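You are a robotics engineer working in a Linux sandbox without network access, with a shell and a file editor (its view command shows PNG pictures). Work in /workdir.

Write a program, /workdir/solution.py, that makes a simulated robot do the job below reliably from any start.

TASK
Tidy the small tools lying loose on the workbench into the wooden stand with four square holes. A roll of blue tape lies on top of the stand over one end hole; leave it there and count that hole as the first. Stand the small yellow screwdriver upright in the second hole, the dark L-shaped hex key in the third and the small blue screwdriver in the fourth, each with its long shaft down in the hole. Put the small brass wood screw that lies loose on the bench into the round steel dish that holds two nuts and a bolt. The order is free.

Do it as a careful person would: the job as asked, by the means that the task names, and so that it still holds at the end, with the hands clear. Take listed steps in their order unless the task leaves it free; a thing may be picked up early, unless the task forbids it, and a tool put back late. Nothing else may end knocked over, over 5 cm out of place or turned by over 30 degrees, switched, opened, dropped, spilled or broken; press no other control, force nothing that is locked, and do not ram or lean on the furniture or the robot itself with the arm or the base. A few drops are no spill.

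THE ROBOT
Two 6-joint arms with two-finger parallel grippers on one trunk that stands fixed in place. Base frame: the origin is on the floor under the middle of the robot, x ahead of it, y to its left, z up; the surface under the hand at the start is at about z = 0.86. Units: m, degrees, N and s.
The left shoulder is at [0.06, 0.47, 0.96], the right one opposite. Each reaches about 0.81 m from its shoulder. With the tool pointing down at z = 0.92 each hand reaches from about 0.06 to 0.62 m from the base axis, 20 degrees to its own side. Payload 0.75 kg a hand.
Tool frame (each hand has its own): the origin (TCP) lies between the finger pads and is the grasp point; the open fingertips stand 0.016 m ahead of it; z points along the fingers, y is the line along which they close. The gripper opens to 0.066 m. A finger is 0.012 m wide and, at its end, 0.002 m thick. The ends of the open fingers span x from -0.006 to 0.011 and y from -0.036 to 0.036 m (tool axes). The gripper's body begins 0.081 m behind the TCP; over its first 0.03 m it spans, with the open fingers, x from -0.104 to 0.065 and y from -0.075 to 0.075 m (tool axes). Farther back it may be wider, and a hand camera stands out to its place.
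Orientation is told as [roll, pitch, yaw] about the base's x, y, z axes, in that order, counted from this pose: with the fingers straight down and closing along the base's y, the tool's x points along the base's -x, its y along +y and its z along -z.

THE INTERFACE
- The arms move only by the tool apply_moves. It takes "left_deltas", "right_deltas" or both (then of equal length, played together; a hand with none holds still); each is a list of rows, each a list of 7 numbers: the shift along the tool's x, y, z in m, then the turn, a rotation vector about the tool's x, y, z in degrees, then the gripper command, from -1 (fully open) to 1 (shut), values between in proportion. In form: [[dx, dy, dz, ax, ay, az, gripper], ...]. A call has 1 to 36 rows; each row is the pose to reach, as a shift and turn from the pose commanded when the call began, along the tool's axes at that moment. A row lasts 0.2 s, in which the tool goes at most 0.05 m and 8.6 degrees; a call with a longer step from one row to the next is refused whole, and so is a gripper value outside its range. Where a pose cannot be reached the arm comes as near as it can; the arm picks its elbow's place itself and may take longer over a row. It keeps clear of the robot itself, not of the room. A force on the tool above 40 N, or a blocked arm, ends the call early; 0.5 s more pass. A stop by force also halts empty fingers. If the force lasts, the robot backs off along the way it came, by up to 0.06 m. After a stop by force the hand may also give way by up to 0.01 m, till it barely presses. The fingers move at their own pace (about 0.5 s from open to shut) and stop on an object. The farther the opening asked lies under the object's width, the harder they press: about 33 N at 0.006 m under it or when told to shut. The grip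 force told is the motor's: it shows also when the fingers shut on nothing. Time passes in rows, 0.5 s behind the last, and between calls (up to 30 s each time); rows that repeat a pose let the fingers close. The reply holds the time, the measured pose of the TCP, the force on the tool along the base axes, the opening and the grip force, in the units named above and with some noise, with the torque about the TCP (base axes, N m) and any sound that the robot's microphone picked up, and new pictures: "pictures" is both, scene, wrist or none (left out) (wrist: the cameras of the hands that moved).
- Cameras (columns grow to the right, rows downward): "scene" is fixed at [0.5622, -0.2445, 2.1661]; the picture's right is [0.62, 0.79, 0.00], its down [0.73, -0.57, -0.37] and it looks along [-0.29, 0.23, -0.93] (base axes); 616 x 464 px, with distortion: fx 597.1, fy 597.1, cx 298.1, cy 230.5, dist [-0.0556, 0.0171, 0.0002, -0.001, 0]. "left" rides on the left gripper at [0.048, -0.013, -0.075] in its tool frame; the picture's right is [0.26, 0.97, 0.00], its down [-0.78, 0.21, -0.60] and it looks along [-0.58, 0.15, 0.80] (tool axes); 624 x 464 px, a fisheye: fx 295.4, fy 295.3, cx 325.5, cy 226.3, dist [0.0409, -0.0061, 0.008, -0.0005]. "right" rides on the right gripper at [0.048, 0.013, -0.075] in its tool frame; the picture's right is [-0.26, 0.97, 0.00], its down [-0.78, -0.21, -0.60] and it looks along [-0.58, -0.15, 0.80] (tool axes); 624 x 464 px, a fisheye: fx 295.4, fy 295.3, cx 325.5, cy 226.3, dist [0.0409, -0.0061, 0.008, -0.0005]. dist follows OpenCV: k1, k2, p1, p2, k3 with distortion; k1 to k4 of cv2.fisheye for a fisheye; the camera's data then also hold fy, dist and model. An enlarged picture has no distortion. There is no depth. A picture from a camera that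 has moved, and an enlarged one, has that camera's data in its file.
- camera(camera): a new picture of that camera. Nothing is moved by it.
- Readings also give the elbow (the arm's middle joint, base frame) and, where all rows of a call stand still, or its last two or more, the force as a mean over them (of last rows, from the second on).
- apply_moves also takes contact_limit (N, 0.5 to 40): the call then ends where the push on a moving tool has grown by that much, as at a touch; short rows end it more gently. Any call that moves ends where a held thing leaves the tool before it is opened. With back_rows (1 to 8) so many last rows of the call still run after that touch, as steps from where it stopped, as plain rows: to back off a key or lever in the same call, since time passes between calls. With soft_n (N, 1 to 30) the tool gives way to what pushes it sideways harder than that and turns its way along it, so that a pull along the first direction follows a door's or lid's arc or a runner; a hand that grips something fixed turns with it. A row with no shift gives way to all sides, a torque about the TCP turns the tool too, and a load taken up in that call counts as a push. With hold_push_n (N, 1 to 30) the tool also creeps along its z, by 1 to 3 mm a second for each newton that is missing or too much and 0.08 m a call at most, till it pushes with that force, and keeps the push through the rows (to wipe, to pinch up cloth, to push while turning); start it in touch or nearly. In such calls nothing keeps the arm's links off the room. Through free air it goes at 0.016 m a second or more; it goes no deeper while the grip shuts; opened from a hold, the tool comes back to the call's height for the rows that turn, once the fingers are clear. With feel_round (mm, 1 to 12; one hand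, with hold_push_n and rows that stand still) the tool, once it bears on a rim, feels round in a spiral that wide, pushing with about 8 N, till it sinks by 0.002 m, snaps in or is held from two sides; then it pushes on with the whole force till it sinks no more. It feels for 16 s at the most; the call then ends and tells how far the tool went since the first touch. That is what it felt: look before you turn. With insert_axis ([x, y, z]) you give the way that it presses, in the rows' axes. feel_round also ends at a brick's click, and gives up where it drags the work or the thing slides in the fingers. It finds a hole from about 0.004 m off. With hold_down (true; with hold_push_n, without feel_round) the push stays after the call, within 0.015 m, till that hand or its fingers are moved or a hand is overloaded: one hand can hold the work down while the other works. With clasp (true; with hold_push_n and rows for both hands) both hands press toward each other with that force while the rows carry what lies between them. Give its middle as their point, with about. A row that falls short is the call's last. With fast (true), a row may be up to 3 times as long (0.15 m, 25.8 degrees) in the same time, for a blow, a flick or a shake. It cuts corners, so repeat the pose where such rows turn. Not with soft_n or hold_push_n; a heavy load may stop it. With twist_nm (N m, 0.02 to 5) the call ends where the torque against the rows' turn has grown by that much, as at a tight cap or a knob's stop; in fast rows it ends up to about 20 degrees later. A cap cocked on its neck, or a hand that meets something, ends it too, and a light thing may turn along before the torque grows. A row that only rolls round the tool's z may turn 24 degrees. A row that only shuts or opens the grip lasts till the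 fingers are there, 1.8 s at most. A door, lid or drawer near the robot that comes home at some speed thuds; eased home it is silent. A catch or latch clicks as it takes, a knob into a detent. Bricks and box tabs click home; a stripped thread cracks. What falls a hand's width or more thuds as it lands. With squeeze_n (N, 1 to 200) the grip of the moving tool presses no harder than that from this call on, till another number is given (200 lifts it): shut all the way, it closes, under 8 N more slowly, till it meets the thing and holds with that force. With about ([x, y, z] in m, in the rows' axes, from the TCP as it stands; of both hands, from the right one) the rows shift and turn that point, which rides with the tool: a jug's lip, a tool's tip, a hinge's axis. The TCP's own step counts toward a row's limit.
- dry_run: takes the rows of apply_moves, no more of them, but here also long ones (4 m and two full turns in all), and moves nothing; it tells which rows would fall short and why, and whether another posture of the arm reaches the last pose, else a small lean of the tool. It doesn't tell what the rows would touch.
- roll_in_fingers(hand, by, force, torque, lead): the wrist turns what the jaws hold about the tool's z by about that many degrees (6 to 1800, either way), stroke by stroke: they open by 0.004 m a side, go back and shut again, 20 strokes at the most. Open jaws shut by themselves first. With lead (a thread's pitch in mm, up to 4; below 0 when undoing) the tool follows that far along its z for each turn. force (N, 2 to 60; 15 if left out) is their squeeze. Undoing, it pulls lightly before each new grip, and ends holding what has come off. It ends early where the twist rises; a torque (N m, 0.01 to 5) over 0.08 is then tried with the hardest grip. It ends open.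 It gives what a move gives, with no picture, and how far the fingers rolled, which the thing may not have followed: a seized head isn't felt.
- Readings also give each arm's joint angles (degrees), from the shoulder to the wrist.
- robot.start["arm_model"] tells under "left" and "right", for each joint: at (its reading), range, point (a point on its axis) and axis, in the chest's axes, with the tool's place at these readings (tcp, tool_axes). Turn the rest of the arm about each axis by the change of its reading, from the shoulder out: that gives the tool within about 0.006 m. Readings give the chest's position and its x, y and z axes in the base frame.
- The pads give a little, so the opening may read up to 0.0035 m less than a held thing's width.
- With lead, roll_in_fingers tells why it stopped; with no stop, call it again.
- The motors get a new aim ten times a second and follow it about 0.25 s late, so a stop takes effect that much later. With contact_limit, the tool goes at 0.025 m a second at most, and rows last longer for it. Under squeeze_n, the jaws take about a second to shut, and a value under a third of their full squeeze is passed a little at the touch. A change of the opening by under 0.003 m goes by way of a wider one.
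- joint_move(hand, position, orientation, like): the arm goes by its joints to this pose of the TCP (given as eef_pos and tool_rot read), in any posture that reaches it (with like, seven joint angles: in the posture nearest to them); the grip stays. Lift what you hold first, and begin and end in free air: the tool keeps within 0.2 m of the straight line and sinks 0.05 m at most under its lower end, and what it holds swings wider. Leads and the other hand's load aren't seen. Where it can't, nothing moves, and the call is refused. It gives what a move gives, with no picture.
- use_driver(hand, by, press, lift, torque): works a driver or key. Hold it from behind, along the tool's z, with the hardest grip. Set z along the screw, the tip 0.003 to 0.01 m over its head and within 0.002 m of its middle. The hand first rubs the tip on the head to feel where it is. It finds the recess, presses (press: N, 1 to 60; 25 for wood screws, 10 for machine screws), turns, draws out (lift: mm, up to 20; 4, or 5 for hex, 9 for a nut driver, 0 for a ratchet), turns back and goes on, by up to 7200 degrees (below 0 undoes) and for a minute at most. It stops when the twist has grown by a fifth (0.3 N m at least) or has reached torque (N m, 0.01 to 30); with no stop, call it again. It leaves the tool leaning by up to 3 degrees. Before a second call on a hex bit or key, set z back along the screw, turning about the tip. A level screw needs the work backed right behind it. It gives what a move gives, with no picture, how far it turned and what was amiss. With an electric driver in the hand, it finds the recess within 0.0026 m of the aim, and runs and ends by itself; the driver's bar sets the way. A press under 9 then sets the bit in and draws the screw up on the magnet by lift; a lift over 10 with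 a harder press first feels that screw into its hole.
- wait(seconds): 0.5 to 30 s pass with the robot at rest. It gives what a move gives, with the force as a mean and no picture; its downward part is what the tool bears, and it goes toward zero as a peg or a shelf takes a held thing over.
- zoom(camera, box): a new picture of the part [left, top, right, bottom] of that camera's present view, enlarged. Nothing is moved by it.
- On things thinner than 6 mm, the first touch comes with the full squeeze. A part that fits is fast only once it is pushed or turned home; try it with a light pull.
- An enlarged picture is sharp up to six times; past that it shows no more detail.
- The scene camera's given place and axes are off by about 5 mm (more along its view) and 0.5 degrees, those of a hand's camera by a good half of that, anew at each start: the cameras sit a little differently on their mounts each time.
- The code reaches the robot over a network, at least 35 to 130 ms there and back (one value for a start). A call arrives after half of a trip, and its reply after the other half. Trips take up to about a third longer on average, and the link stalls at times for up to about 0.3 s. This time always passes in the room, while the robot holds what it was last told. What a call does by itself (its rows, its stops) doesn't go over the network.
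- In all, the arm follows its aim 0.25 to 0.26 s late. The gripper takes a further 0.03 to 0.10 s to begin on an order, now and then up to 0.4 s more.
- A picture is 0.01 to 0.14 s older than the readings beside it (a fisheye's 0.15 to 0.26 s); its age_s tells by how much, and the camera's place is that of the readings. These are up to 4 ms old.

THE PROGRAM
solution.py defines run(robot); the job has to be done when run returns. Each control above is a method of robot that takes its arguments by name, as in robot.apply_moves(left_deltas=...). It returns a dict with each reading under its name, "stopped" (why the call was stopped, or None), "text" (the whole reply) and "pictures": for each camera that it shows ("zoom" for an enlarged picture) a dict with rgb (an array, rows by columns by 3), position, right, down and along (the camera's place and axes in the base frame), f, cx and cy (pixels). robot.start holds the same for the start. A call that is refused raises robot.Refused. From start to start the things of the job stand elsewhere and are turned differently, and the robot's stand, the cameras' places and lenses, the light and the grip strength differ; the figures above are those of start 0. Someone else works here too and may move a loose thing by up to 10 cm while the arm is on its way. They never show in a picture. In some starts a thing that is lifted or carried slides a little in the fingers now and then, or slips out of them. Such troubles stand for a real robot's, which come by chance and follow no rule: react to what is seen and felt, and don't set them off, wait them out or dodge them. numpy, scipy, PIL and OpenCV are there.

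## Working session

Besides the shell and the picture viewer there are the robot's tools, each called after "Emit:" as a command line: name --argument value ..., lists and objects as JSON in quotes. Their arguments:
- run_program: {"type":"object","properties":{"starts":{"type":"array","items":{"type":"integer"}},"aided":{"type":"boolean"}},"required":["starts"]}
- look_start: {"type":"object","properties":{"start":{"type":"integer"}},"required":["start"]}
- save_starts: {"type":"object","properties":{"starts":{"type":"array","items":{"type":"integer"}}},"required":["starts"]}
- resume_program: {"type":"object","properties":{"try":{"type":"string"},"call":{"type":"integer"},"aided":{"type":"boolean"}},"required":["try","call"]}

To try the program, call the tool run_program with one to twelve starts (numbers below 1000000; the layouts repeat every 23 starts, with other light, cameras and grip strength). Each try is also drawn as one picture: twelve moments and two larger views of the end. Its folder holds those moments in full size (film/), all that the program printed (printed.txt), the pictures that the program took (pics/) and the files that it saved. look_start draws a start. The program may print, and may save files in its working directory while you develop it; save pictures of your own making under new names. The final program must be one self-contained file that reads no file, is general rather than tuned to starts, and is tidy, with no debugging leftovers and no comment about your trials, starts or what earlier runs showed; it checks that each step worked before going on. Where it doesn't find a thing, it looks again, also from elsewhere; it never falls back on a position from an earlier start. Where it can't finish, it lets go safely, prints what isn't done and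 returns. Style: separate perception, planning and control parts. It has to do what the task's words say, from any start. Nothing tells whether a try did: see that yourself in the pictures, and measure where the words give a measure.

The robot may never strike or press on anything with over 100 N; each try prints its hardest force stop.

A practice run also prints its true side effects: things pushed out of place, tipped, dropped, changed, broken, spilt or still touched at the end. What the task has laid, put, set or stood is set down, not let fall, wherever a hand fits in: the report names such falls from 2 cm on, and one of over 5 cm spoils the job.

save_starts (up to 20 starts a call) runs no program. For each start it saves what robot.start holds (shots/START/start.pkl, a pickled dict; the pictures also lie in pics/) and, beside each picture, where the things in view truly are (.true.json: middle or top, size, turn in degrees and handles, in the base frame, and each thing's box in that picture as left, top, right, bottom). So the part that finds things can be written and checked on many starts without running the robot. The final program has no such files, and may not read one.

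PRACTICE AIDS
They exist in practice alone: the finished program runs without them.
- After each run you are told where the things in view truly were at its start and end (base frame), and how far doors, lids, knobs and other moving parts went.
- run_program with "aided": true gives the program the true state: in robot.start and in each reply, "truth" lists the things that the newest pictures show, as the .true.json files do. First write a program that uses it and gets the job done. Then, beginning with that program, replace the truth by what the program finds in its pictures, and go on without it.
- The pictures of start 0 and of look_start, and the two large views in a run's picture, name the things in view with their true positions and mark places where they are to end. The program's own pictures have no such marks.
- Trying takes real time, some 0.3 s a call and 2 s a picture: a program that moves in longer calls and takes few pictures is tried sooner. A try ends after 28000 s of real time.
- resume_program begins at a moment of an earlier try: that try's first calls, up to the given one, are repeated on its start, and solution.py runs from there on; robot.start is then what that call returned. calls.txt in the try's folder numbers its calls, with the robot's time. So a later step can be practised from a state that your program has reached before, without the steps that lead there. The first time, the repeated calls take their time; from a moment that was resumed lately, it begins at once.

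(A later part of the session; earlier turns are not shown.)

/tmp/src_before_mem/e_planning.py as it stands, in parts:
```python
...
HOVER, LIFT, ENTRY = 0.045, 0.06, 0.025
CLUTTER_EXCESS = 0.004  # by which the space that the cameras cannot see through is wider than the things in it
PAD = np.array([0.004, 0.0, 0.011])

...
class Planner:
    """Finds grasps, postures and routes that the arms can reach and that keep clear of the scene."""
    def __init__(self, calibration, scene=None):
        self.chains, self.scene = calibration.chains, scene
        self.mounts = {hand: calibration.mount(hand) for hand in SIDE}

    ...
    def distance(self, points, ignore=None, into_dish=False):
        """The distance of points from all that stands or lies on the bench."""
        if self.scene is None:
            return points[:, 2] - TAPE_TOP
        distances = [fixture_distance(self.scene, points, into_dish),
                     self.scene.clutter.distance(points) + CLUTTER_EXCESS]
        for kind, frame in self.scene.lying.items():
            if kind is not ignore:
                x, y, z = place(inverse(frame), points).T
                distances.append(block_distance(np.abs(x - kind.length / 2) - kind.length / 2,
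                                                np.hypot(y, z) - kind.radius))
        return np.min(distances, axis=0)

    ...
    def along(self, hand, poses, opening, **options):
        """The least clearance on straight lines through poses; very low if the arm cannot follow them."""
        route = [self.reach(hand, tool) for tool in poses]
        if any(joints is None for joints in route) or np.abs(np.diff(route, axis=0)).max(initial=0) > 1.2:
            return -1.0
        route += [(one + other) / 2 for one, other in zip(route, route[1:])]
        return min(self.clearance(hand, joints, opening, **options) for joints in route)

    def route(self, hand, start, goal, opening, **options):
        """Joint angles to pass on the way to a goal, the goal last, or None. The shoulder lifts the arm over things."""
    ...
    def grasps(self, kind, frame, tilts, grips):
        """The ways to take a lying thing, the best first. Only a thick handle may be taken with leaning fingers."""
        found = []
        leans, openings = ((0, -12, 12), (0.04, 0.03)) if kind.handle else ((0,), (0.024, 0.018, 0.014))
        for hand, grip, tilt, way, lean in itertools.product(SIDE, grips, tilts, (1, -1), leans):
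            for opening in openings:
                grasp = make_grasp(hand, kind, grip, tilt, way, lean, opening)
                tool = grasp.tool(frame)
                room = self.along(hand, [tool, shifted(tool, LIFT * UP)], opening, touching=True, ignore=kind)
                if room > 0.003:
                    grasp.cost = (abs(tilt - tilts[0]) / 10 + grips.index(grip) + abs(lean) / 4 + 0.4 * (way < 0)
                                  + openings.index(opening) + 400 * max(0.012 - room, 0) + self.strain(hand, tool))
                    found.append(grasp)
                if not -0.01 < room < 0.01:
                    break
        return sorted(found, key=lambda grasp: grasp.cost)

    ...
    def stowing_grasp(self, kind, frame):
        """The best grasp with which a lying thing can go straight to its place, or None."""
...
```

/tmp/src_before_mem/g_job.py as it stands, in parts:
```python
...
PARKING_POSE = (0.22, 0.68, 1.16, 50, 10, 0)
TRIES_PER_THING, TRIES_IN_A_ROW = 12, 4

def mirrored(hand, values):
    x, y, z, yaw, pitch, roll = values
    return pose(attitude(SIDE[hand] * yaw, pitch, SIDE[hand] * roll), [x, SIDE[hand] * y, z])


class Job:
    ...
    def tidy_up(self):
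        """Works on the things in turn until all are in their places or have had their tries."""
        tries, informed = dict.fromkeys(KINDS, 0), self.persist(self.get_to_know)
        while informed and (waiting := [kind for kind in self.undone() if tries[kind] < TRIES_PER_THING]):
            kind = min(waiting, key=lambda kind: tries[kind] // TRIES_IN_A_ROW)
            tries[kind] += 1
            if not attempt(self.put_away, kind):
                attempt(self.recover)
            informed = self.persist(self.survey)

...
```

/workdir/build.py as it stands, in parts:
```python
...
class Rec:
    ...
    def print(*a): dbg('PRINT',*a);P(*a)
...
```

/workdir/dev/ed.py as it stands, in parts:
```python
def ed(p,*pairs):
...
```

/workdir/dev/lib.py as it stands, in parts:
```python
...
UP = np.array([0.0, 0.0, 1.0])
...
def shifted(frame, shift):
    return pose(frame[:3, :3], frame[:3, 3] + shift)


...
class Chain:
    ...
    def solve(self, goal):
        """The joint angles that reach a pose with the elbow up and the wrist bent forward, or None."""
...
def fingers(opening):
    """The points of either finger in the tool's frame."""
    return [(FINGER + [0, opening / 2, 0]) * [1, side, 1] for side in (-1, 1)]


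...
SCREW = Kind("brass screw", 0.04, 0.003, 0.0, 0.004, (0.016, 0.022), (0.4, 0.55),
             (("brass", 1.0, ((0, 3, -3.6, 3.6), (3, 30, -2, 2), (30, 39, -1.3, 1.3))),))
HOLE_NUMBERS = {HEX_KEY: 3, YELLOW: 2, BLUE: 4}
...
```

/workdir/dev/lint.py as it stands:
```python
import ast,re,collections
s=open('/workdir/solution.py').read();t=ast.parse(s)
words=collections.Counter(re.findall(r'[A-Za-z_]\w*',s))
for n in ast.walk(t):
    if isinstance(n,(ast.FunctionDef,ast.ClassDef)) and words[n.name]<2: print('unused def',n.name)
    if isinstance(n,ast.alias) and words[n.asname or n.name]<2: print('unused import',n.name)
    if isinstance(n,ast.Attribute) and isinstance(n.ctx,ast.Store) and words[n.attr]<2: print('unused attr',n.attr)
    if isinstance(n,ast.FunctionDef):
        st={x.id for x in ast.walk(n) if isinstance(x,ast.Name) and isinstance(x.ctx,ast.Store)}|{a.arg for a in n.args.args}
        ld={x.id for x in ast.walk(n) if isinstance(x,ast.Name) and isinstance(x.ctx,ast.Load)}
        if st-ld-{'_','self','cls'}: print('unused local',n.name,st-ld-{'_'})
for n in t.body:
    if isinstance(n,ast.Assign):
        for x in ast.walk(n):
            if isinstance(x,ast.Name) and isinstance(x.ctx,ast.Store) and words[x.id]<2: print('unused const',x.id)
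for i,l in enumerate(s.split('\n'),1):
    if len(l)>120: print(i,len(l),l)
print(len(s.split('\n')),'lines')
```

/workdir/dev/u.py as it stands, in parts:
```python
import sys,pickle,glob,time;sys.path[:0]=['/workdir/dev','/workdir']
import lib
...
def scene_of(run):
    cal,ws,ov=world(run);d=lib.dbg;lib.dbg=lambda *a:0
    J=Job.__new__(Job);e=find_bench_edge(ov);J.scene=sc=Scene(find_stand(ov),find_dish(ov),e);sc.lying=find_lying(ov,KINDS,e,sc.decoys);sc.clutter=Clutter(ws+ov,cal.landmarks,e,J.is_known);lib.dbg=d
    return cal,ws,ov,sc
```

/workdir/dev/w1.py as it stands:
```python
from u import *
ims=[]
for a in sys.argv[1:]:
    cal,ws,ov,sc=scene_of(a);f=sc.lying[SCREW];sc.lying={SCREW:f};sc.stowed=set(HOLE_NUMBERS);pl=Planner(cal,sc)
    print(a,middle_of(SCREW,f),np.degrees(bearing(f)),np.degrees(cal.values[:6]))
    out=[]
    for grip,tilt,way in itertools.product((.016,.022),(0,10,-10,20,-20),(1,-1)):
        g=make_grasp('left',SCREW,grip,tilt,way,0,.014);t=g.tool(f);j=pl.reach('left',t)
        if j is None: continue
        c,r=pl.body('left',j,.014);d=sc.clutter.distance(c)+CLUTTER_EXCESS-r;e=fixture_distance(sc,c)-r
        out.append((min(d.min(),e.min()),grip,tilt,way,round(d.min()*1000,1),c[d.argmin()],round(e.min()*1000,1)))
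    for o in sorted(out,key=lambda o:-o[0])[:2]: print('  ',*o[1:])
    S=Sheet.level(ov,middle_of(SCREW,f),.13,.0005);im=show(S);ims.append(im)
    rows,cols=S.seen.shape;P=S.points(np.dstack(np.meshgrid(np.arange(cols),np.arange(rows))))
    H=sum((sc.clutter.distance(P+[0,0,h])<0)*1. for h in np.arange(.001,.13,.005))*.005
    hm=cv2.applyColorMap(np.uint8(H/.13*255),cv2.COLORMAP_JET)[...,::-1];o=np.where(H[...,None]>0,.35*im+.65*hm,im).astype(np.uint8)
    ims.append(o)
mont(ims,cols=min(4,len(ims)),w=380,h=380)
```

```bash
cd /workdir && cat src/f_control.py
```

```text
# ======================================================================================
# Control
# ======================================================================================

FRICTION_PLAY = np.radians([0.3, 1.5, 0.65, 0.25, 0.4, 0.3])


class Mishap(Exception):
    """A step did not work as it was meant to."""


def eased(count):
    """Shares of a way, one a row, that start and end slowly."""
    steps = np.minimum(np.minimum(np.arange(1, count + 1), np.arange(count, 0, -1)) - 0.5, 2.5)
    return np.cumsum(steps) / steps.sum()


class Arm:
    """What one arm was last told, and by how much its soft joints trail behind that."""

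    def __init__(self, chain, command):
        self.chain, self.command, self.opening = chain, command, FULL_OPENING
        self.sag = np.radians([0, -0.6, 0, 0, -0.15, 0])

    def joints_at(self, tool, near):
        joints = self.chain.solve(tool)
        return joints if joints is not None and np.abs(joints - near).max() < 0.3 else near

    def commands(self, route, step):
        """Poses to command, a row each, so that the joints pass through the route, which starts where they are."""
        knots = np.concatenate([[0], np.cumsum(np.abs(np.diff(route, axis=0)).max(1) + 1e-6)])
        fine = np.column_stack([np.interp(np.linspace(0, knots[-1], 60), knots, angles) for angles in route.T])
        tools = [self.chain.forward(joints)[0] for joints in fine]
        efforts = [max(np.divide(gap(a, b), (step, 6.0))) + 1e-9 for a, b in zip(tools, tools[1:])]
        spent = np.concatenate([[0], np.cumsum(efforts)])
        shares = eased(int(spent[-1]) + (4 if spent[-1] > 1 else 2)) * spent[-1]
        rows = np.column_stack([np.interp(shares, spent, angles) for angles in fine.T])
        lead, commands = self.joints_at(self.command, route[0]) - route[0], []
        for before, joints in zip([route[0], *rows], rows):
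            way = joints - before
            lead += np.clip(self.sag + np.sign(way) * FRICTION_PLAY / 2 - lead, -8 * np.abs(way), 8 * np.abs(way))
            commands.append(self.chain.forward(joints + lead)[0])
        return commands

    def learn(self, before, goal, after):
        """Notes how the joints that moved have come to rest."""
        way = np.sign(goal - before)
        moved = (after - before) * way > np.radians(0.15)
        sag = self.joints_at(self.command, after) - after - way * FRICTION_PLAY / 2
        self.sag = np.where(moved, np.clip(sag, -0.05, 0.05), self.sag + 0.5 * np.clip(goal - after, -0.005, 0.005))

    def bridged(self, commands):
        """The commands with rows put in where a step would be too long."""
        out = [self.command]
        for goal in commands:
            count = int(max(np.divide(gap(out[-1], goal), (0.048, 7.2)))) + 1
            out += [blend(out[-1], goal, (i + 1) / count) for i in range(count)]
        return out[1:]

    def row(self, goal):
        step = inverse(self.command) @ goal
        grip = 1 - 2 * self.opening / FULL_OPENING
        return [float(value) for value in (*step[:3, 3], *np.degrees(turn_of(step[:3, :3])), grip)]

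    def stop_at(self, now, commands):
        """After a stop the command lies on the rows' way, about as far along as the tool got."""
        way = [self.command] + commands
        along = [blend(a, b, share) for a, b in zip(way, way[1:]) for share in np.linspace(0, 1, 11)]
        nearest = min(along, key=lambda goal: np.hypot(*np.divide(gap(now, goal), (0.001, 1))))
        self.command = nearest if np.all(np.less(gap(now, nearest), (0.02, 4))) else now


class Rig:
    """The robot, moved and read in true poses."""

    def __init__(self, robot):
        self.robot, self.reply = robot, robot.start
        self.calibration = Calibration(robot.start)
        self.arms = {hand: Arm(self.calibration.read_chains[hand], read_pose(robot.start, hand)) for hand in SIDE}

    def joints(self, hand):
        return self.arms[hand].joints_at(read_pose(self.reply, hand), read_joints(self.reply, hand))

    def tool(self, hand):
        return self.calibration.chains[hand].forward(self.joints(hand))[0]

    def opening(self, hand):
        return self.reply[hand + "_opening"]

    def shot(self, camera, picture):
        """A picture that was just taken, as (camera, view, joints)."""
        joints = None if camera == "scene" else self.joints(camera)
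        view = View(picture)
        view.frame = self.calibration.camera_frame(camera, view.given, joints)
        for hand in SIDE:
            for finger in fingers(self.opening(hand)):
                grown = (finger[:, None] + 0.0015 * np.vstack([np.eye(3), -np.eye(3)])).reshape(-1, 3)
                view.hide(place(self.tool(hand), grown))
        return camera, view, joints

    def look(self, camera):
        return self.shot(camera, self.robot.camera(camera=camera)["pictures"][camera])[1]

    def zoom(self, camera, middle, half):
        """A list with an enlarged view of a box in the room, which is empty if the camera does not show that."""
        whole = View(self.robot.start["pictures"][camera])
        whole.frame = (self.calibration.camera_frame(camera, whole.given, None) if camera == "scene"
                       else self.tool(camera) @ self.calibration.mount(camera))
        pixels = whole.project(middle + half * np.array(list(itertools.product((-1, 1), repeat=3))))
        size = np.array(whole.rgb.shape[1::-1])
        low, high = np.clip(pixels.min(0), 0, size), np.clip(pixels.max(0) + 1, 0, size)
        if (high - low).min() < 16:
            return []
        try:
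            reply = self.robot.zoom(camera=camera, box=[int(value) for value in (*low, *high)])
        except self.robot.Refused:
            return []
        return [self.shot(camera, reply["pictures"]["zoom"])[1]]

    def play(self, tracks):
        """Plays the commanded poses of one hand or both; tells whether all were played."""
        tracks = {hand: self.arms[hand].bridged(track) for hand, track in tracks.items()}
        length = max(len(track) for track in tracks.values())
        tracks = {hand: track + track[-1:] * (length - len(track)) for hand, track in tracks.items()}
        done = 0
        while done < length:
            count = min(36, length - done)
            for hand, track in tracks.items():
                angles = [gap(self.arms[hand].command, goal)[1] for goal in track[done:done + count]]
                count = next((i for i, angle in enumerate(angles) if angle > 110), count)
            parts = {hand: track[done:done + count] for hand, track in tracks.items()}
            rows = {hand + "_deltas": [self.arms[hand].row(goal) for goal in part] for hand, part in parts.items()}
            try:
                self.reply = self.robot.apply_moves(**rows)
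            except self.robot.Refused as refusal:
                raise Mishap(f"a move was refused: {refusal}") from refusal
            stopped = self.reply["stopped"] or "out of reach" in self.reply["text"]
            for hand, part in parts.items():
                if "is now the measured one" in self.reply["text"]:
                    self.arms[hand].command = read_pose(self.reply, hand)
                elif stopped:
                    self.arms[hand].stop_at(read_pose(self.reply, hand), part)
                else:
                    self.arms[hand].command = part[-1]
            if stopped:
                dbg("STOP", [l for l in self.reply["text"].split("\n") if not l.startswith(("left_", "right_", "time_s", "chest", "left joints", "right joints"))])
                return False
            done += count
        return True

    def move(self, tracks):
        if not self.play(tracks):
            raise Mishap(f"a move was stopped: {self.reply['stopped'] or 'out of reach'}")

    def travel(self, routes, step=0.03):
        """Takes the arms through lists of joint angles in free air and lets them come to rest."""
        routes = {hand: np.array([self.joints(hand), *route]) for hand, route in routes.items()}
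        tracks = {hand: self.arms[hand].commands(route, step) for hand, route in routes.items()}
        self.move({hand: track + track[-1:] * 2 for hand, track in tracks.items()})
        for hand, route in routes.items():
            last = route[0]
            for joints in route[:-1]:
                last = np.where(np.abs(joints - route[-1]) > np.radians(0.3), joints, last)
            self.arms[hand].learn(last, route[-1], self.joints(hand))

    def straight(self, hand, goal):
        """The joint angles along the straight line to a pose."""
        start, chain = self.tool(hand), self.calibration.chains[hand]
        route = [chain.solve(blend(start, goal, share)) for share in np.linspace(0, 1, 7)[1:]]
        if any(joints is None for joints in route) or np.abs(np.diff([self.joints(hand), *route], axis=0)).max() > 0.8:
            raise Mishap("a pose is out of reach")
        return {hand: [np.clip(joints, *(chain.limits + [0.01, -0.01]).T) for joints in route]}

    def miss(self, hand, goal):
        """How far a hand is beside a pose and above it."""
        x, y, z = (self.tool(hand) - goal)[:3, 3]
        return np.hypot(x, y), z

    def settle(self, hand, goal, tolerance=0.0015, step=0.015):
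        """Goes straight to a pose in free air and corrects what the joints fall short, most of all sideways."""
        for _ in range(4):
            beside, above = self.miss(hand, goal)
            if beside < tolerance and abs(above) < 0.004 and gap(self.tool(hand), goal)[1] < 0.8:
                break
            self.travel(self.straight(hand, goal), step)
            dbg("settle", hand, (self.tool(hand) - goal)[:3, 3] * 1000, gap(self.tool(hand), goal)[1], np.degrees(self.arms[hand].sag).round(2))

    def support(self, hand):
        """The upward force on a hand, with the friction of its joints."""
        return (self.reply.get(hand + "_mean force") or self.reply[hand + "_contact_force"])[2]

    def nudge(self, hand, rise):
        """Raises or lowers a hand's command by a little."""
        self.move({hand: [shifted(self.arms[hand].command, rise * UP)] * 4})

    def lower(self, hand, goal, beyond=0.0):
        """Sinks to a pose and in small steps so far beyond it. Where it meets something it stays, without pressing."""
        self.travel(self.straight(hand, shifted(goal, 0.006 * UP)), 0.005)
        above, pressing = self.miss(hand, goal)[1], np.clip(self.support(hand), 5.0, 7.0) + 3.0
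        for _ in range(12):
            if above + beyond < 0.0008:
                break
            self.nudge(hand, -np.clip(above, 0.0012, 0.002))
            sunk, above = above - self.miss(hand, goal)[1], self.miss(hand, goal)[1]
            dbg("lower", round(above * 1000, 1), self.support(hand))
            if sunk < 0.0005 and self.support(hand) > pressing:
                break
        for _ in range(4):
            if self.support(hand) > pressing - 0.5:
                self.nudge(hand, 0.0015)

    def come_off(self, hand):
        """Raises a hand till it is just clear of what it touched."""
        touching = self.tool(hand)
        for _ in range(12):
            if self.miss(hand, touching)[1] < 0.0005:
                self.nudge(hand, 0.003 if self.support(hand) > 0 else 0.0015)
                dbg("off", round(self.miss(hand, touching)[1] * 1000, 1), self.support(hand))

    def grip(self, hand, opening):
        """Sets the fingers' opening; 0 grips. Fingers that a force halts are eased and go on."""
        self.arms[hand].opening = opening
        for rise in (0.0, 0.002, 0.004):
            if self.play({hand: [shifted(self.arms[hand].command, rise * UP)] * 4}):
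                return
        raise Mishap("the fingers are blocked")
```

```bash
cd /workdir && python build.py lib && python dev/w1.py 017_start101 012_start78
```

```text
017_start101 [0.56  0.185 0.863] -178.00000000000003 [-0.049 -0.177 -0.168  1.675 -2.389  3.217]
   0.016 0 -1 2.3 [0.539 0.149 0.924] 6.2
   0.016 0 1 1.5 [0.531 0.148 0.924] 6.1
012_start78 [0.558 0.188 0.863] -176.50000000000003 [-0.115 -0.207 -0.013  1.681 -2.435  3.552]
   0.016 0 -1 6.3 [0.538 0.151 0.924] 6.0
   0.022 0 1 5.9 [0.524 0.15  0.924] 4.0
```

View /tmp/m0.png

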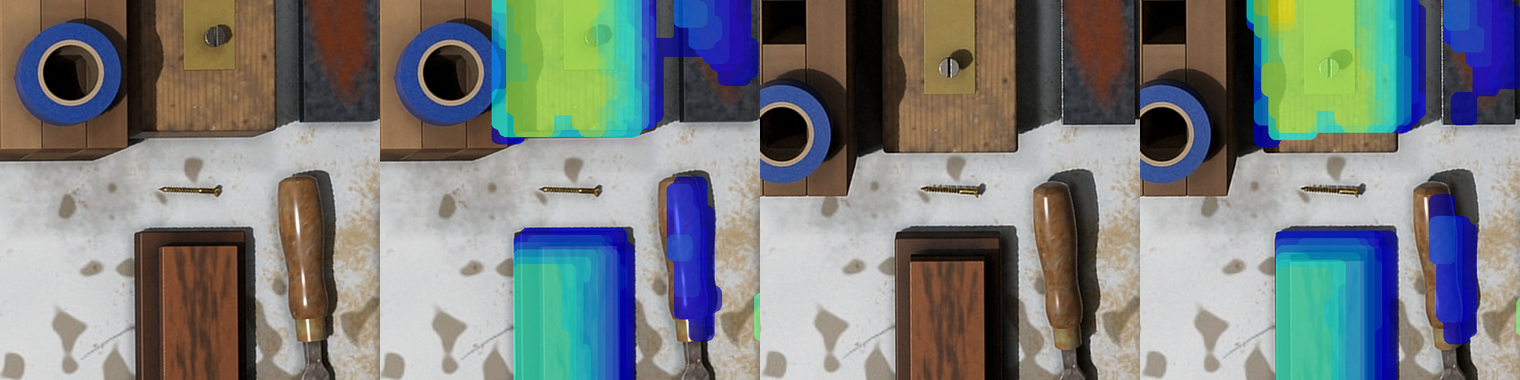

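```bash
cd /workdir && grep -n "class Clutter" -A75 src/c_detection.py && sed -n 1,110p src/a_geometry.py
```

```text
395:class Clutter:
396-    """The rest of what is on the bench, as the space through which no camera saw the bare bench.
397-
398-    That space ends a little above the landmarks, where there are enough of them.
399-    """
400-
401-    STEP = 0.005
402-    CORNER = np.array([0.14, -0.85, BENCH_Z + 0.004])
403-
404-    def __init__(self, views, landmarks, edge, is_known):
405-        """is_known tells which spots belong to things that are modelled elsewhere."""
406-        ground = self.CORNER + self.STEP * np.moveaxis(np.mgrid[:140, :350, :1], 0, -1)[:, :, 0]
407-        bare = [is_bare(view.rgb / bench_white(view), 0.33) for view in views]
408-        taken = (ground[..., 0] > np.polyval(edge, ground[..., 1]) + 0.03) & ~is_known(ground)
409-        landmarks = landmarks[(landmarks[:, 2] > BENCH_Z + 0.02) & ~is_known(landmarks)]
410-        tops = np.full(taken.shape, np.inf)
411-        tops[taken] = [np.percentile(landmarks[near, 2], 80) + 0.022 if len(near) > 3 else np.inf
412-                       for near in KDTree(landmarks[:, :2]).query_ball_point(ground[taken][:, :2], 0.055)]
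413-        levels = np.arange(46, dtype=np.float32)
414-        steps_away = np.full((*taken.shape, len(levels)), 1000, np.float32)
415-        for level in range(26):
416-            spots, votes = ground[taken] + level * self.STEP * UP, np.zeros(taken.sum(), int)
417-            for view, mask in zip(views, bare):
418-                pixels = view.project(spots)
419-                shown = view.shows(pixels)
420-                columns, rows = np.round(pixels[shown]).astype(int).T
421-                votes[shown] += mask[rows, columns]
422-            taken[taken] = (votes < 2) & (spots[:, 2] < tops[taken])
423-            taken = ndimage.binary_closing(ndimage.binary_opening(taken, np.ones((3, 3))), np.ones((3, 3)))
424-            beside = cv2.distanceTransform(np.uint8(~taken), cv2.DIST_L2, cv2.DIST_MASK_PRECISE)
425-            steps_away = np.minimum(steps_away, np.hypot(beside[..., None], levels - level))
426-        self.distances = np.where(steps_away > 0, (steps_away - 0.5) * self.STEP, np.float32(-0.01))
427-
428-    def distance(self, points):
429-        cells = np.moveaxis((points - self.CORNER) / self.STEP, -1, 0)
430-        return ndimage.map_coordinates(self.distances, cells, order=1, mode="nearest")
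431-
432-
433-def find_shaft(sheet, run, width, angles, shifts):
434-    """The best pair of straight edges that far apart along a run on a sheet: its score, angle and shift."""
435-    slopes, scores = edge_strengths(sheet), []
436-    flanks = np.arange(-2, 3) * sheet.step + np.array([[-0.5], [0.5]]) * width
437-    for angle in angles:
438-        spots = (run[:, None] * heading(angle)[:2]
439-                 + (shifts[:, None, None] + flanks)[..., None, None] * heading(angle + np.pi / 2)[:2])
440-        x, y = [sample(slope, (spots - sheet.low) / sheet.step) for slope in slopes]
441-        across, along = y * np.cos(angle) - x * np.sin(angle), x * np.cos(angle) + y * np.sin(angle)
442-        edges = ((np.abs(across) - np.abs(along)) / (np.hypot(x, y) + 0.05)).mean(-1).max(-1)
443-        scores.append((edges.min(-1) + edges.mean(-1)) / 2)
444-    angle, shift = np.unravel_index(np.argmax(scores), np.shape(scores))
445-    dbg("shaft", np.max(scores), np.degrees(angles[angle]), shifts[shift])
446-    return np.max(scores), angles[angle], shifts[shift]
447-
448-
449-def refit_held(view, kind, frame, grip):
450-    """The frame of a thing that is gripped so far from its butt, from a side view, or None if it does not show.
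451-
452-    The pads keep it in the plane of its x and z, in which it can have turned and slid.
453-    """
454-    side = frame @ pose(turn([np.pi / 2, 0, 0]), [grip, 0, 0])
455-    sheet = Sheet([view], side, (-0.07, -0.11), (0.18, 0.11), 0.0004)
456-    angle, shift, slide, swing, play = 0.0, 0.0, 0.0, 45, 15
457-    if kind.handle:
458-        outline, middle = kind.outline[:1], place(frame, [kind.handle / 2, 0, 0])
459-        looks = looks_of(sheet, outline)
460-        for angles, slack in ((np.arange(-45, 46, 3), 0.025), (np.arange(-2.5, 2.6, 0.5), 0.004)):
461-            score, middle, angle = match_outline(sheet, looks, outline, kind.handle, middle,
462-                                                 angle + np.radians(angles), slack)
463-            if score < 0.3:
464-                return None
465-        along, shift, _ = turn(-angle * UP) @ place(inverse(side), middle)
466-        slide, swing, play = along - (kind.handle / 2 - grip), 3, 6
467-        dbg("handle", score, np.degrees(angle), slide, shift)
468-    run = np.arange(max(kind.handle - grip + 0.004, 0.014), kind.length - grip - 0.008, 0.001) + slide
469-    score, *shaft = find_shaft(sheet, run, kind.shaft_width * slant(view, side),
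470-                               angle + np.radians(np.arange(-swing, swing + 0.1, 0.25)),
"""Stand two screwdrivers and a hex key in the tool stand and put the brass screw in the dish.

Parts: geometry, perception, planning, control and the job itself. Lengths are in metres.
"""
import itertools
from dataclasses import dataclass, field
from functools import lru_cache

import cv2
import numpy as np
from scipy import ndimage, sparse
from scipy.spatial import KDTree
from scipy.spatial.distance import cdist
from scipy.spatial.transform import Rotation

# ======================================================================================
# Geometry
# ======================================================================================

BENCH_Z = 0.86
UP = np.array([0.0, 0.0, 1.0])
FINGERS_DOWN = np.diag([-1.0, 1.0, -1.0])
SIDE = {"left": 1.0, "right": -1.0}
OTHER = {"left": "right", "right": "left"}


def unit(v):
    v = np.asarray(v, float)
    return v / np.maximum(np.linalg.norm(v, axis=-1, keepdims=True), 1e-12)


def heading(angle):
    return np.array([np.cos(angle), np.sin(angle), 0.0])


def wrap(angle):
    return (angle + np.pi) % (2 * np.pi) - np.pi


def turn(vector):
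    """Rotation matrix of a rotation vector in radians."""
    return cv2.Rodrigues(np.asarray(vector, float).reshape(3, 1))[0]


def turn_of(matrix):
    return Rotation.from_matrix(matrix).as_rotvec()


def pose(rotation, position):
    out = np.eye(4)
    out[:3, :3], out[:3, 3] = rotation, position
    return out


def inverse(frame):
    return pose(frame[:3, :3].T, -frame[:3, :3].T @ frame[:3, 3])


def shifted(frame, shift):
    return pose(frame[:3, :3], frame[:3, 3] + shift)


def place(frame, points):
    return np.asarray(points, float) @ frame[:3, :3].T + frame[:3, 3]


def blend(a, b, share):
    rotation = a[:3, :3] @ turn(share * turn_of(a[:3, :3].T @ b[:3, :3]))
    return pose(rotation, a[:3, 3] + share * (b[:3, 3] - a[:3, 3]))


def gap(a, b):
    """Distance and angle in degrees between two poses."""
    angle = np.linalg.norm(turn_of(a[:3, :3].T @ b[:3, :3]))
    return np.linalg.norm(a[:3, 3] - b[:3, 3]), np.degrees(angle)


def read_pose(reply, hand):
    rotation = Rotation.from_euler("xyz", reply[hand + "_tool_rot"], degrees=True).as_matrix()
    return pose(rotation @ FINGERS_DOWN, reply[hand + "_eef_pos"])


def read_joints(reply, hand):
    return np.radians(np.delete(reply[hand + "_joint angles"], 2))


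def nearest_rotation(matrix):
    u, _, vt = np.linalg.svd(np.asarray(matrix, float))
    return u @ vt


class View:
    """A picture with its lens and the pose of its camera."""

    def __init__(self, picture):
        self.rgb = np.ascontiguousarray(picture["rgb"], np.uint8)
        self.hidden = np.zeros(self.rgb.shape[:2], np.uint8)
        self.focal = np.array([picture["f"], picture.get("fy", picture["f"])], float)
        self.middle = np.array([picture["cx"], picture["cy"]], float)
        self.model = picture.get("model")
        self.dist = np.asarray(picture.get("dist", np.zeros(5)), float)
        axes = np.column_stack([picture["right"], picture["down"], picture["along"]])
        self.frame = self.given = pose(nearest_rotation(axes), picture["position"])

    def hide(self, points):
        """Marks the part of the picture that a convex body covers."""
        local = place(inverse(self.frame), points)
        pixels = np.clip(self.pixels(local[local[:, 2] > 0.005]), -1e4, 1e4)
        if len(pixels) > 2:
            cv2.fillConvexPoly(self.hidden, cv2.convexHull(np.int32(pixels)), 1)
```

```bash
cd /workdir && grep -n "class Kind" -A62 src/c_detection.py && ls runs | tr '\n' ' ' && cat dev/ed.py
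```

```text
91:class Kind:
92-    """A slim thing. Its frame has the origin at its butt and x toward its tip; lying, z is up."""
93-
94-    name: str
95-    length: float
96-    radius: float
97-    handle: float
98-    shaft_width: float
99-    grip_places: tuple  # where it may be held to be put away
100-    balance: tuple  # at which shares of its length it may be held to be carried level
101-    outline: tuple  # for each look: its weight and its boxes as (from x, to x, from y, to y) in mm
102-
103-
104-HEX_KEY = Kind("hex key", 0.093, 0.0028, 0.0, 0.0055, (0.018,), (0.45, 0.25, 0.7),
105-               (("steel", 1.0, ((0, 93, -2.8, 2.8), (0, 5.5, 0, 12.5))),))
106-YELLOW = Kind("yellow screwdriver", 0.144, 0.0098, 0.078, 0.0046, (0.026, 0.018), (0.25, 0.45, 0.12),
107-              (("yellow", 0.7, ((0, 43, -9, 9), (43, 57, -6.5, 6.5), (57, 77, -9, 9))),
108-               ("steel", 0.3, ((80, 144, -2.5, 2.5),))))
109-BLUE = Kind("blue screwdriver", 0.155, 0.0087, 0.085, 0.005, (0.034, 0.02), (0.3, 0.15),
110-            (("cyan", 0.7, ((0, 60, -8.5, 8.5), (60, 77, -6, 6), (77, 84, -7.5, 7.5))),
111-             ("steel", 0.3, ((87, 154, -2.5, 2.5),))))
112-SCREW = Kind("brass screw", 0.04, 0.003, 0.0, 0.004, (0.016, 0.022), (0.4, 0.55),
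113-             (("brass", 1.0, ((0, 3, -3.6, 3.6), (3, 30, -2, 2), (30, 39, -1.3, 1.3))),))
114-HOLE_NUMBERS = {HEX_KEY: 3, YELLOW: 2, BLUE: 4}
115-KINDS = (HEX_KEY, YELLOW, BLUE, SCREW)
116-
117-HOLE_PITCH, HOLE_HALF, HOLE_DEPTH = 0.067, 0.014, 0.078
118-STAND_TOP, STAND_HALF_WIDTH, STAND_END = BENCH_Z + 0.09, 0.04, 0.045
119-TAPE_RADIUS, TAPE_TOP = 0.031, STAND_TOP + 0.019
120-DISH_RADIUS, DISH_FLOOR_RADIUS, DISH_RIM, DISH_FLOOR = 0.074, 0.06, BENCH_Z + 0.042, BENCH_Z + 0.014
121-OPEN_HOLES = (("hollow", 1.0, tuple((67 * n - 14, 67 * n + 14, -14, 14) for n in (1, 2, 3))),)
122-
123-
124-def level_frame(origin, angle):
125-    return pose(turn(angle * UP), origin)
126-
127-
128-def bearing(frame):
129-    return np.arctan2(frame[1, 0], frame[0, 0])
130-
131-
132-def stencils(outline, length, step):
133-    """For each look of an outline: the look, its weight, the mask of its inside and that of the band round it."""
134-    reach = np.arange(-round((length / 2 + 0.02) / step), round((length / 2 + 0.02) / step) + 1)
135-    x, y = np.meshgrid(1000 * (length / 2 + step * reach), 1000 * step * reach[np.abs(step * reach) < 0.022])
136-    out = []
137-    for look, weight, boxes in outline:
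138-        outside = np.min([np.max([x0 - x, x - x1, y0 - y, y - y1], axis=0) for x0, x1, y0, y1 in boxes], axis=0)
139-        out.append((look, weight, ramp(outside, 500 * step, -500 * step), ramp(outside, 0, 2) * (outside < 5)))
140-    return out
141-
142-
143-def match_outline(sheet, looks, outline, length, middle, angles, slack):
144-    """The best match of an outline whose middle is within slack of a point: its score, middle and angle."""
145-    masks = stencils(outline, length, sheet.step)
146-    margin = np.round(np.broadcast_to(slack, 2) / sheet.step).astype(int)
147-    size = np.array(masks[0][2].shape[::-1]) + 2 * margin
148-    best = -np.inf, middle, 0.0
149-    for angle in angles:
150-        spin = turn(angle * UP)[:2, :2]
151-        warp = np.column_stack([spin, sheet.cells(middle) - spin @ (size - 1) / 2])
152-
153-        def patch(values):
003_start0 004_start3 004_start6 005_start1 005_start19 006_start0 007_start0 007_start1 007_start2 007_start3 008_start10 008_start11 008_start4 008_start5 008_start6 008_start7 008_start8 008_start9 009_start12 009_start13 009_start14 009_start4 009_start6 009_start9 010_start15 010_start16 010_start17 010_start18 010_start20 010_start21 010_start22 010_start27 010_start32 010_start42 011_start44 011_start47 011_start52 011_start56 011_start59 011_start61 012_start65 012_start66 012_start70 012_start73 012_start78 012_start79 012_start81 012_start88 013_start71 013_start74 014_start71 014_start74 015_start77 015_start80 015_start82 015_start83 015_start84 015_start85 015_start86 015_start94 015_start95 015_start97 015_start98 015_start99 016_start100 016_start101 016_start102 016_start103 016_start104 016_start105 016_start106 016_start107 016_start108 016_start109 016_start110 016_start111 017_start101 017_start109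 def ed(p,*pairs):
    p='/workdir/src/'+p;s=open(p).read()
    for a,b in zip(pairs[::2],pairs[1::2]):
        if isinstance(a,tuple):
            i=s.index(a[0]);j=s.index(a[1],i) if a[1] else len(s);s=s[:i]+b+s[j:]
        else:
            assert s.count(a)==1,(s.count(a),a);s=s.replace(a,b)
    open(p,'w').write(s)
```

```bash
cd /workdir && cat > dev/w2.py <<'E'
from u import *
for run in sys.argv[1:]:
    cal,ws,ov,sc=scene_of(run);P=Planner(cal,sc)
    f=sc.lying[SCREW];sc.lying={SCREW:f};sc.stowed=set(HOLE_NUMBERS)
    t=time.time();g=P.stowing_grasp(SCREW,f)
    if g:
        tool=g.tool(f);room=P.along(g.hand,[tool,shifted(tool,LIFT*UP)],g.opening,touching=True,ignore=SCREW)
        goal=P.chains[g.hand].solve(shifted(tool,HOVER*UP));st=P.chains[g.hand].solve(mirrored(g.hand,PARKING_POSE))
        r=P.route(g.hand,st,goal,g.opening)
        print(run,g.hand,round(g.cost,1),tool[:3,2],g.opening,round(room*1000,1),r is not None,round(time.time()-t,1))
    else: print(run,None)
E
python - <<'E'
import sys;sys.path.insert(0,'/workdir/dev')
from ed import ed
ed('e_planning.py',
'''        """The ways to take a lying thing, the best first. Only a thick handle may be taken with leaning fingers."""
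        found = []
        leans, openings = ((0, -12, 12), (0.04, 0.03)) if kind.handle else ((0,), (0.024, 0.018, 0.014))
''','''        """The ways to take a lying thing, the best first. Only a round thing may be taken with leaning fingers."""
        found = []
        leans = (0, -12, 12) if kind.handle else (0, -4, 4) if kind is SCREW else (0,)
        openings = (0.04, 0.03) if kind.handle else (0.024, 0.018, 0.014)
''',
'grips.index(grip) + abs(lean) / 4 + 0.4','grips.index(grip) + 3 * (lean != 0) + 0.4',
'''        self.chains, self.scene = calibration.chains, scene
''','''        self.chains, self.scene, self.clutter_excess = calibration.chains, scene, CLUTTER_EXCESSES[0]
''',
'self.scene.clutter.distance(points) + CLUTTER_EXCESS]','self.scene.clutter.distance(points) + self.clutter_excess]',
'''CLUTTER_EXCESS = 0.004  # by which the space that the cameras cannot see through is wider than the things in it
''','''# The space that the cameras cannot see through is wider than the things in it: at least, commonly and at most by
CLUTTER_EXCESSES = (0.004, 0.007, 0.01)
''')
ed('g_job.py',
'''        """Works on the things in turn until all are in their places or have had their tries."""
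''','''        """Works on the things in rounds, each with less room to spare, until all are in place or the tries are up."""
''',
'''            tries[kind] += 1
''','''            self.planner.clutter_excess = CLUTTER_EXCESSES[tries[kind] // TRIES_IN_A_ROW]
            tries[kind] += 1
''',
'TRIES_PER_THING, TRIES_IN_A_ROW = 12, 4','TRIES_IN_A_ROW = 4\nTRIES_PER_THING = TRIES_IN_A_ROW * len(CLUTTER_EXCESSES)')
E
sed -i 's/CLUTTER_EXCESS-r/CLUTTER_EXCESSES[0]-r/' dev/w1.py
python build.py lib && python dev/w2.py 017_start101 012_start78 009_start9 010_start32 015_start77 015_start80 015_start82 015_start83 015_start84 015_start85
```

```text
017_start101 left 7.2 [ 0.002 -0.07  -0.998] 0.018 6.4 True 0.2
012_start78 left 6.3 [ 0.  0. -1.] 0.014 3.8 True 0.2
009_start9 left 6.1 [ 0.  0. -1.] 0.014 4.4 True 0.2
010_start32 left 5.9 [ 0.  0. -1.] 0.014 4.8 True 0.2
015_start77 left 0.0 [ 0.  0. -1.] 0.024 18.1 True 0.2
015_start80 left 1.8 [ 0.166 -0.049 -0.985] 0.024 9.9 True 0.3
015_start82 left 0.0 [ 0.  0. -1.] 0.024 12.2 True 0.4Traceback (most recent call last):
  File "/workdir/dev/w2.py", line 3, in <module>
    cal,ws,ov,sc=scene_of(run);P=Planner(cal,sc)
                 ~~~~~~~~^^^^^
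  File "/workdir/dev/u.py", line 26, in scene_of
    cal,ws,ov=world(run);d=lib.dbg;lib.dbg=lambda *a:0
              ~~~~~^^^^^
  File "/workdir/dev/u.py", line 19, in world
    run=glob.glob('/workdir/runs/'+run)[0];vs=views(run);cal=Calibration(log(run)[0][2])
                                              ~~~~~^^^^^
  File "/workdir/dev/u.py", line 14, in views
    return [(n,c,V({**d,'rgb':cv2.imdecode(d['rgb'],-1),'hidden':cv2.imdecode(d['hidden'],-1)}),j) for n,c,d,j in pickle.load(open(run+'/views.pkl','rb'))]
                                                                                                                              ~~~~^^^^^^^^^^^^^^^^^^^^^^^
FileNotFoundError: [Errno 2] No such file or directory: '/workdir/runs/015_start83/views.pkl'
```

```bash
cd /workdir && python build.py final && python dev/lint.py; md5sum solution.py; cp solution.py dev/solution_018.py; diff dev/solution_016.py solution.py; grep -c dbg solution.py
```

```text
1888 lines
0f8dad395051d708df1aba92e1a95b49  solution.py
954c954,955
< CLUTTER_EXCESS = 0.004  # by which the space that the cameras cannot see through is wider than the things in it
---
> # The space that the cameras cannot see through is wider than the things in it: at least, commonly and at most by
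> CLUTTER_EXCESSES = (0.004, 0.007, 0.01)
1054c1055
<         self.chains, self.scene = calibration.chains, scene
---
>         self.chains, self.scene, self.clutter_excess = calibration.chains, scene, CLUTTER_EXCESSES[0]
1080c1081
<                      self.scene.clutter.distance(points) + CLUTTER_EXCESS]
---
>                      self.scene.clutter.distance(points) + self.clutter_excess]
1132c1133
<         """The ways to take a lying thing, the best first. Only a thick handle may be taken with leaning fingers."""
---
>         """The ways to take a lying thing, the best first. Only a round thing may be taken with leaning fingers."""
1134c1135,1136
<         leans, openings = ((0, -12, 12), (0.04, 0.03)) if kind.handle else ((0,), (0.024, 0.018, 0.014))
---
>         leans = (0, -12, 12) if kind.handle else (0, -4, 4) if kind is SCREW else (0,)
>         openings = (0.04, 0.03) if kind.handle else (0.024, 0.018, 0.014)
1141c1143
<                     grasp.cost = (abs(tilt - tilts[0]) / 10 + grips.index(grip) + abs(lean) / 4 + 0.4 * (way < 0)
---
>                     grasp.cost = (abs(tilt - tilts[0]) / 10 + grips.index(grip) + 3 * (lean != 0) + 0.4 * (way < 0)
1518c1520,1521
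< TRIES_PER_THING, TRIES_IN_A_ROW = 12, 4
---
> TRIES_IN_A_ROW = 4
> TRIES_PER_THING = TRIES_IN_A_ROW * len(CLUTTER_EXCESSES)
1852c1855
<         """Works on the things in turn until all are in their places or have had their tries."""
---
>         """Works on the things in rounds, each with less room to spare, until all are in place or the tries are up."""
1855a1859
>             self.planner.clutter_excess = CLUTTER_EXCESSES[tries[kind] // TRIES_IN_A_ROW]
0
```

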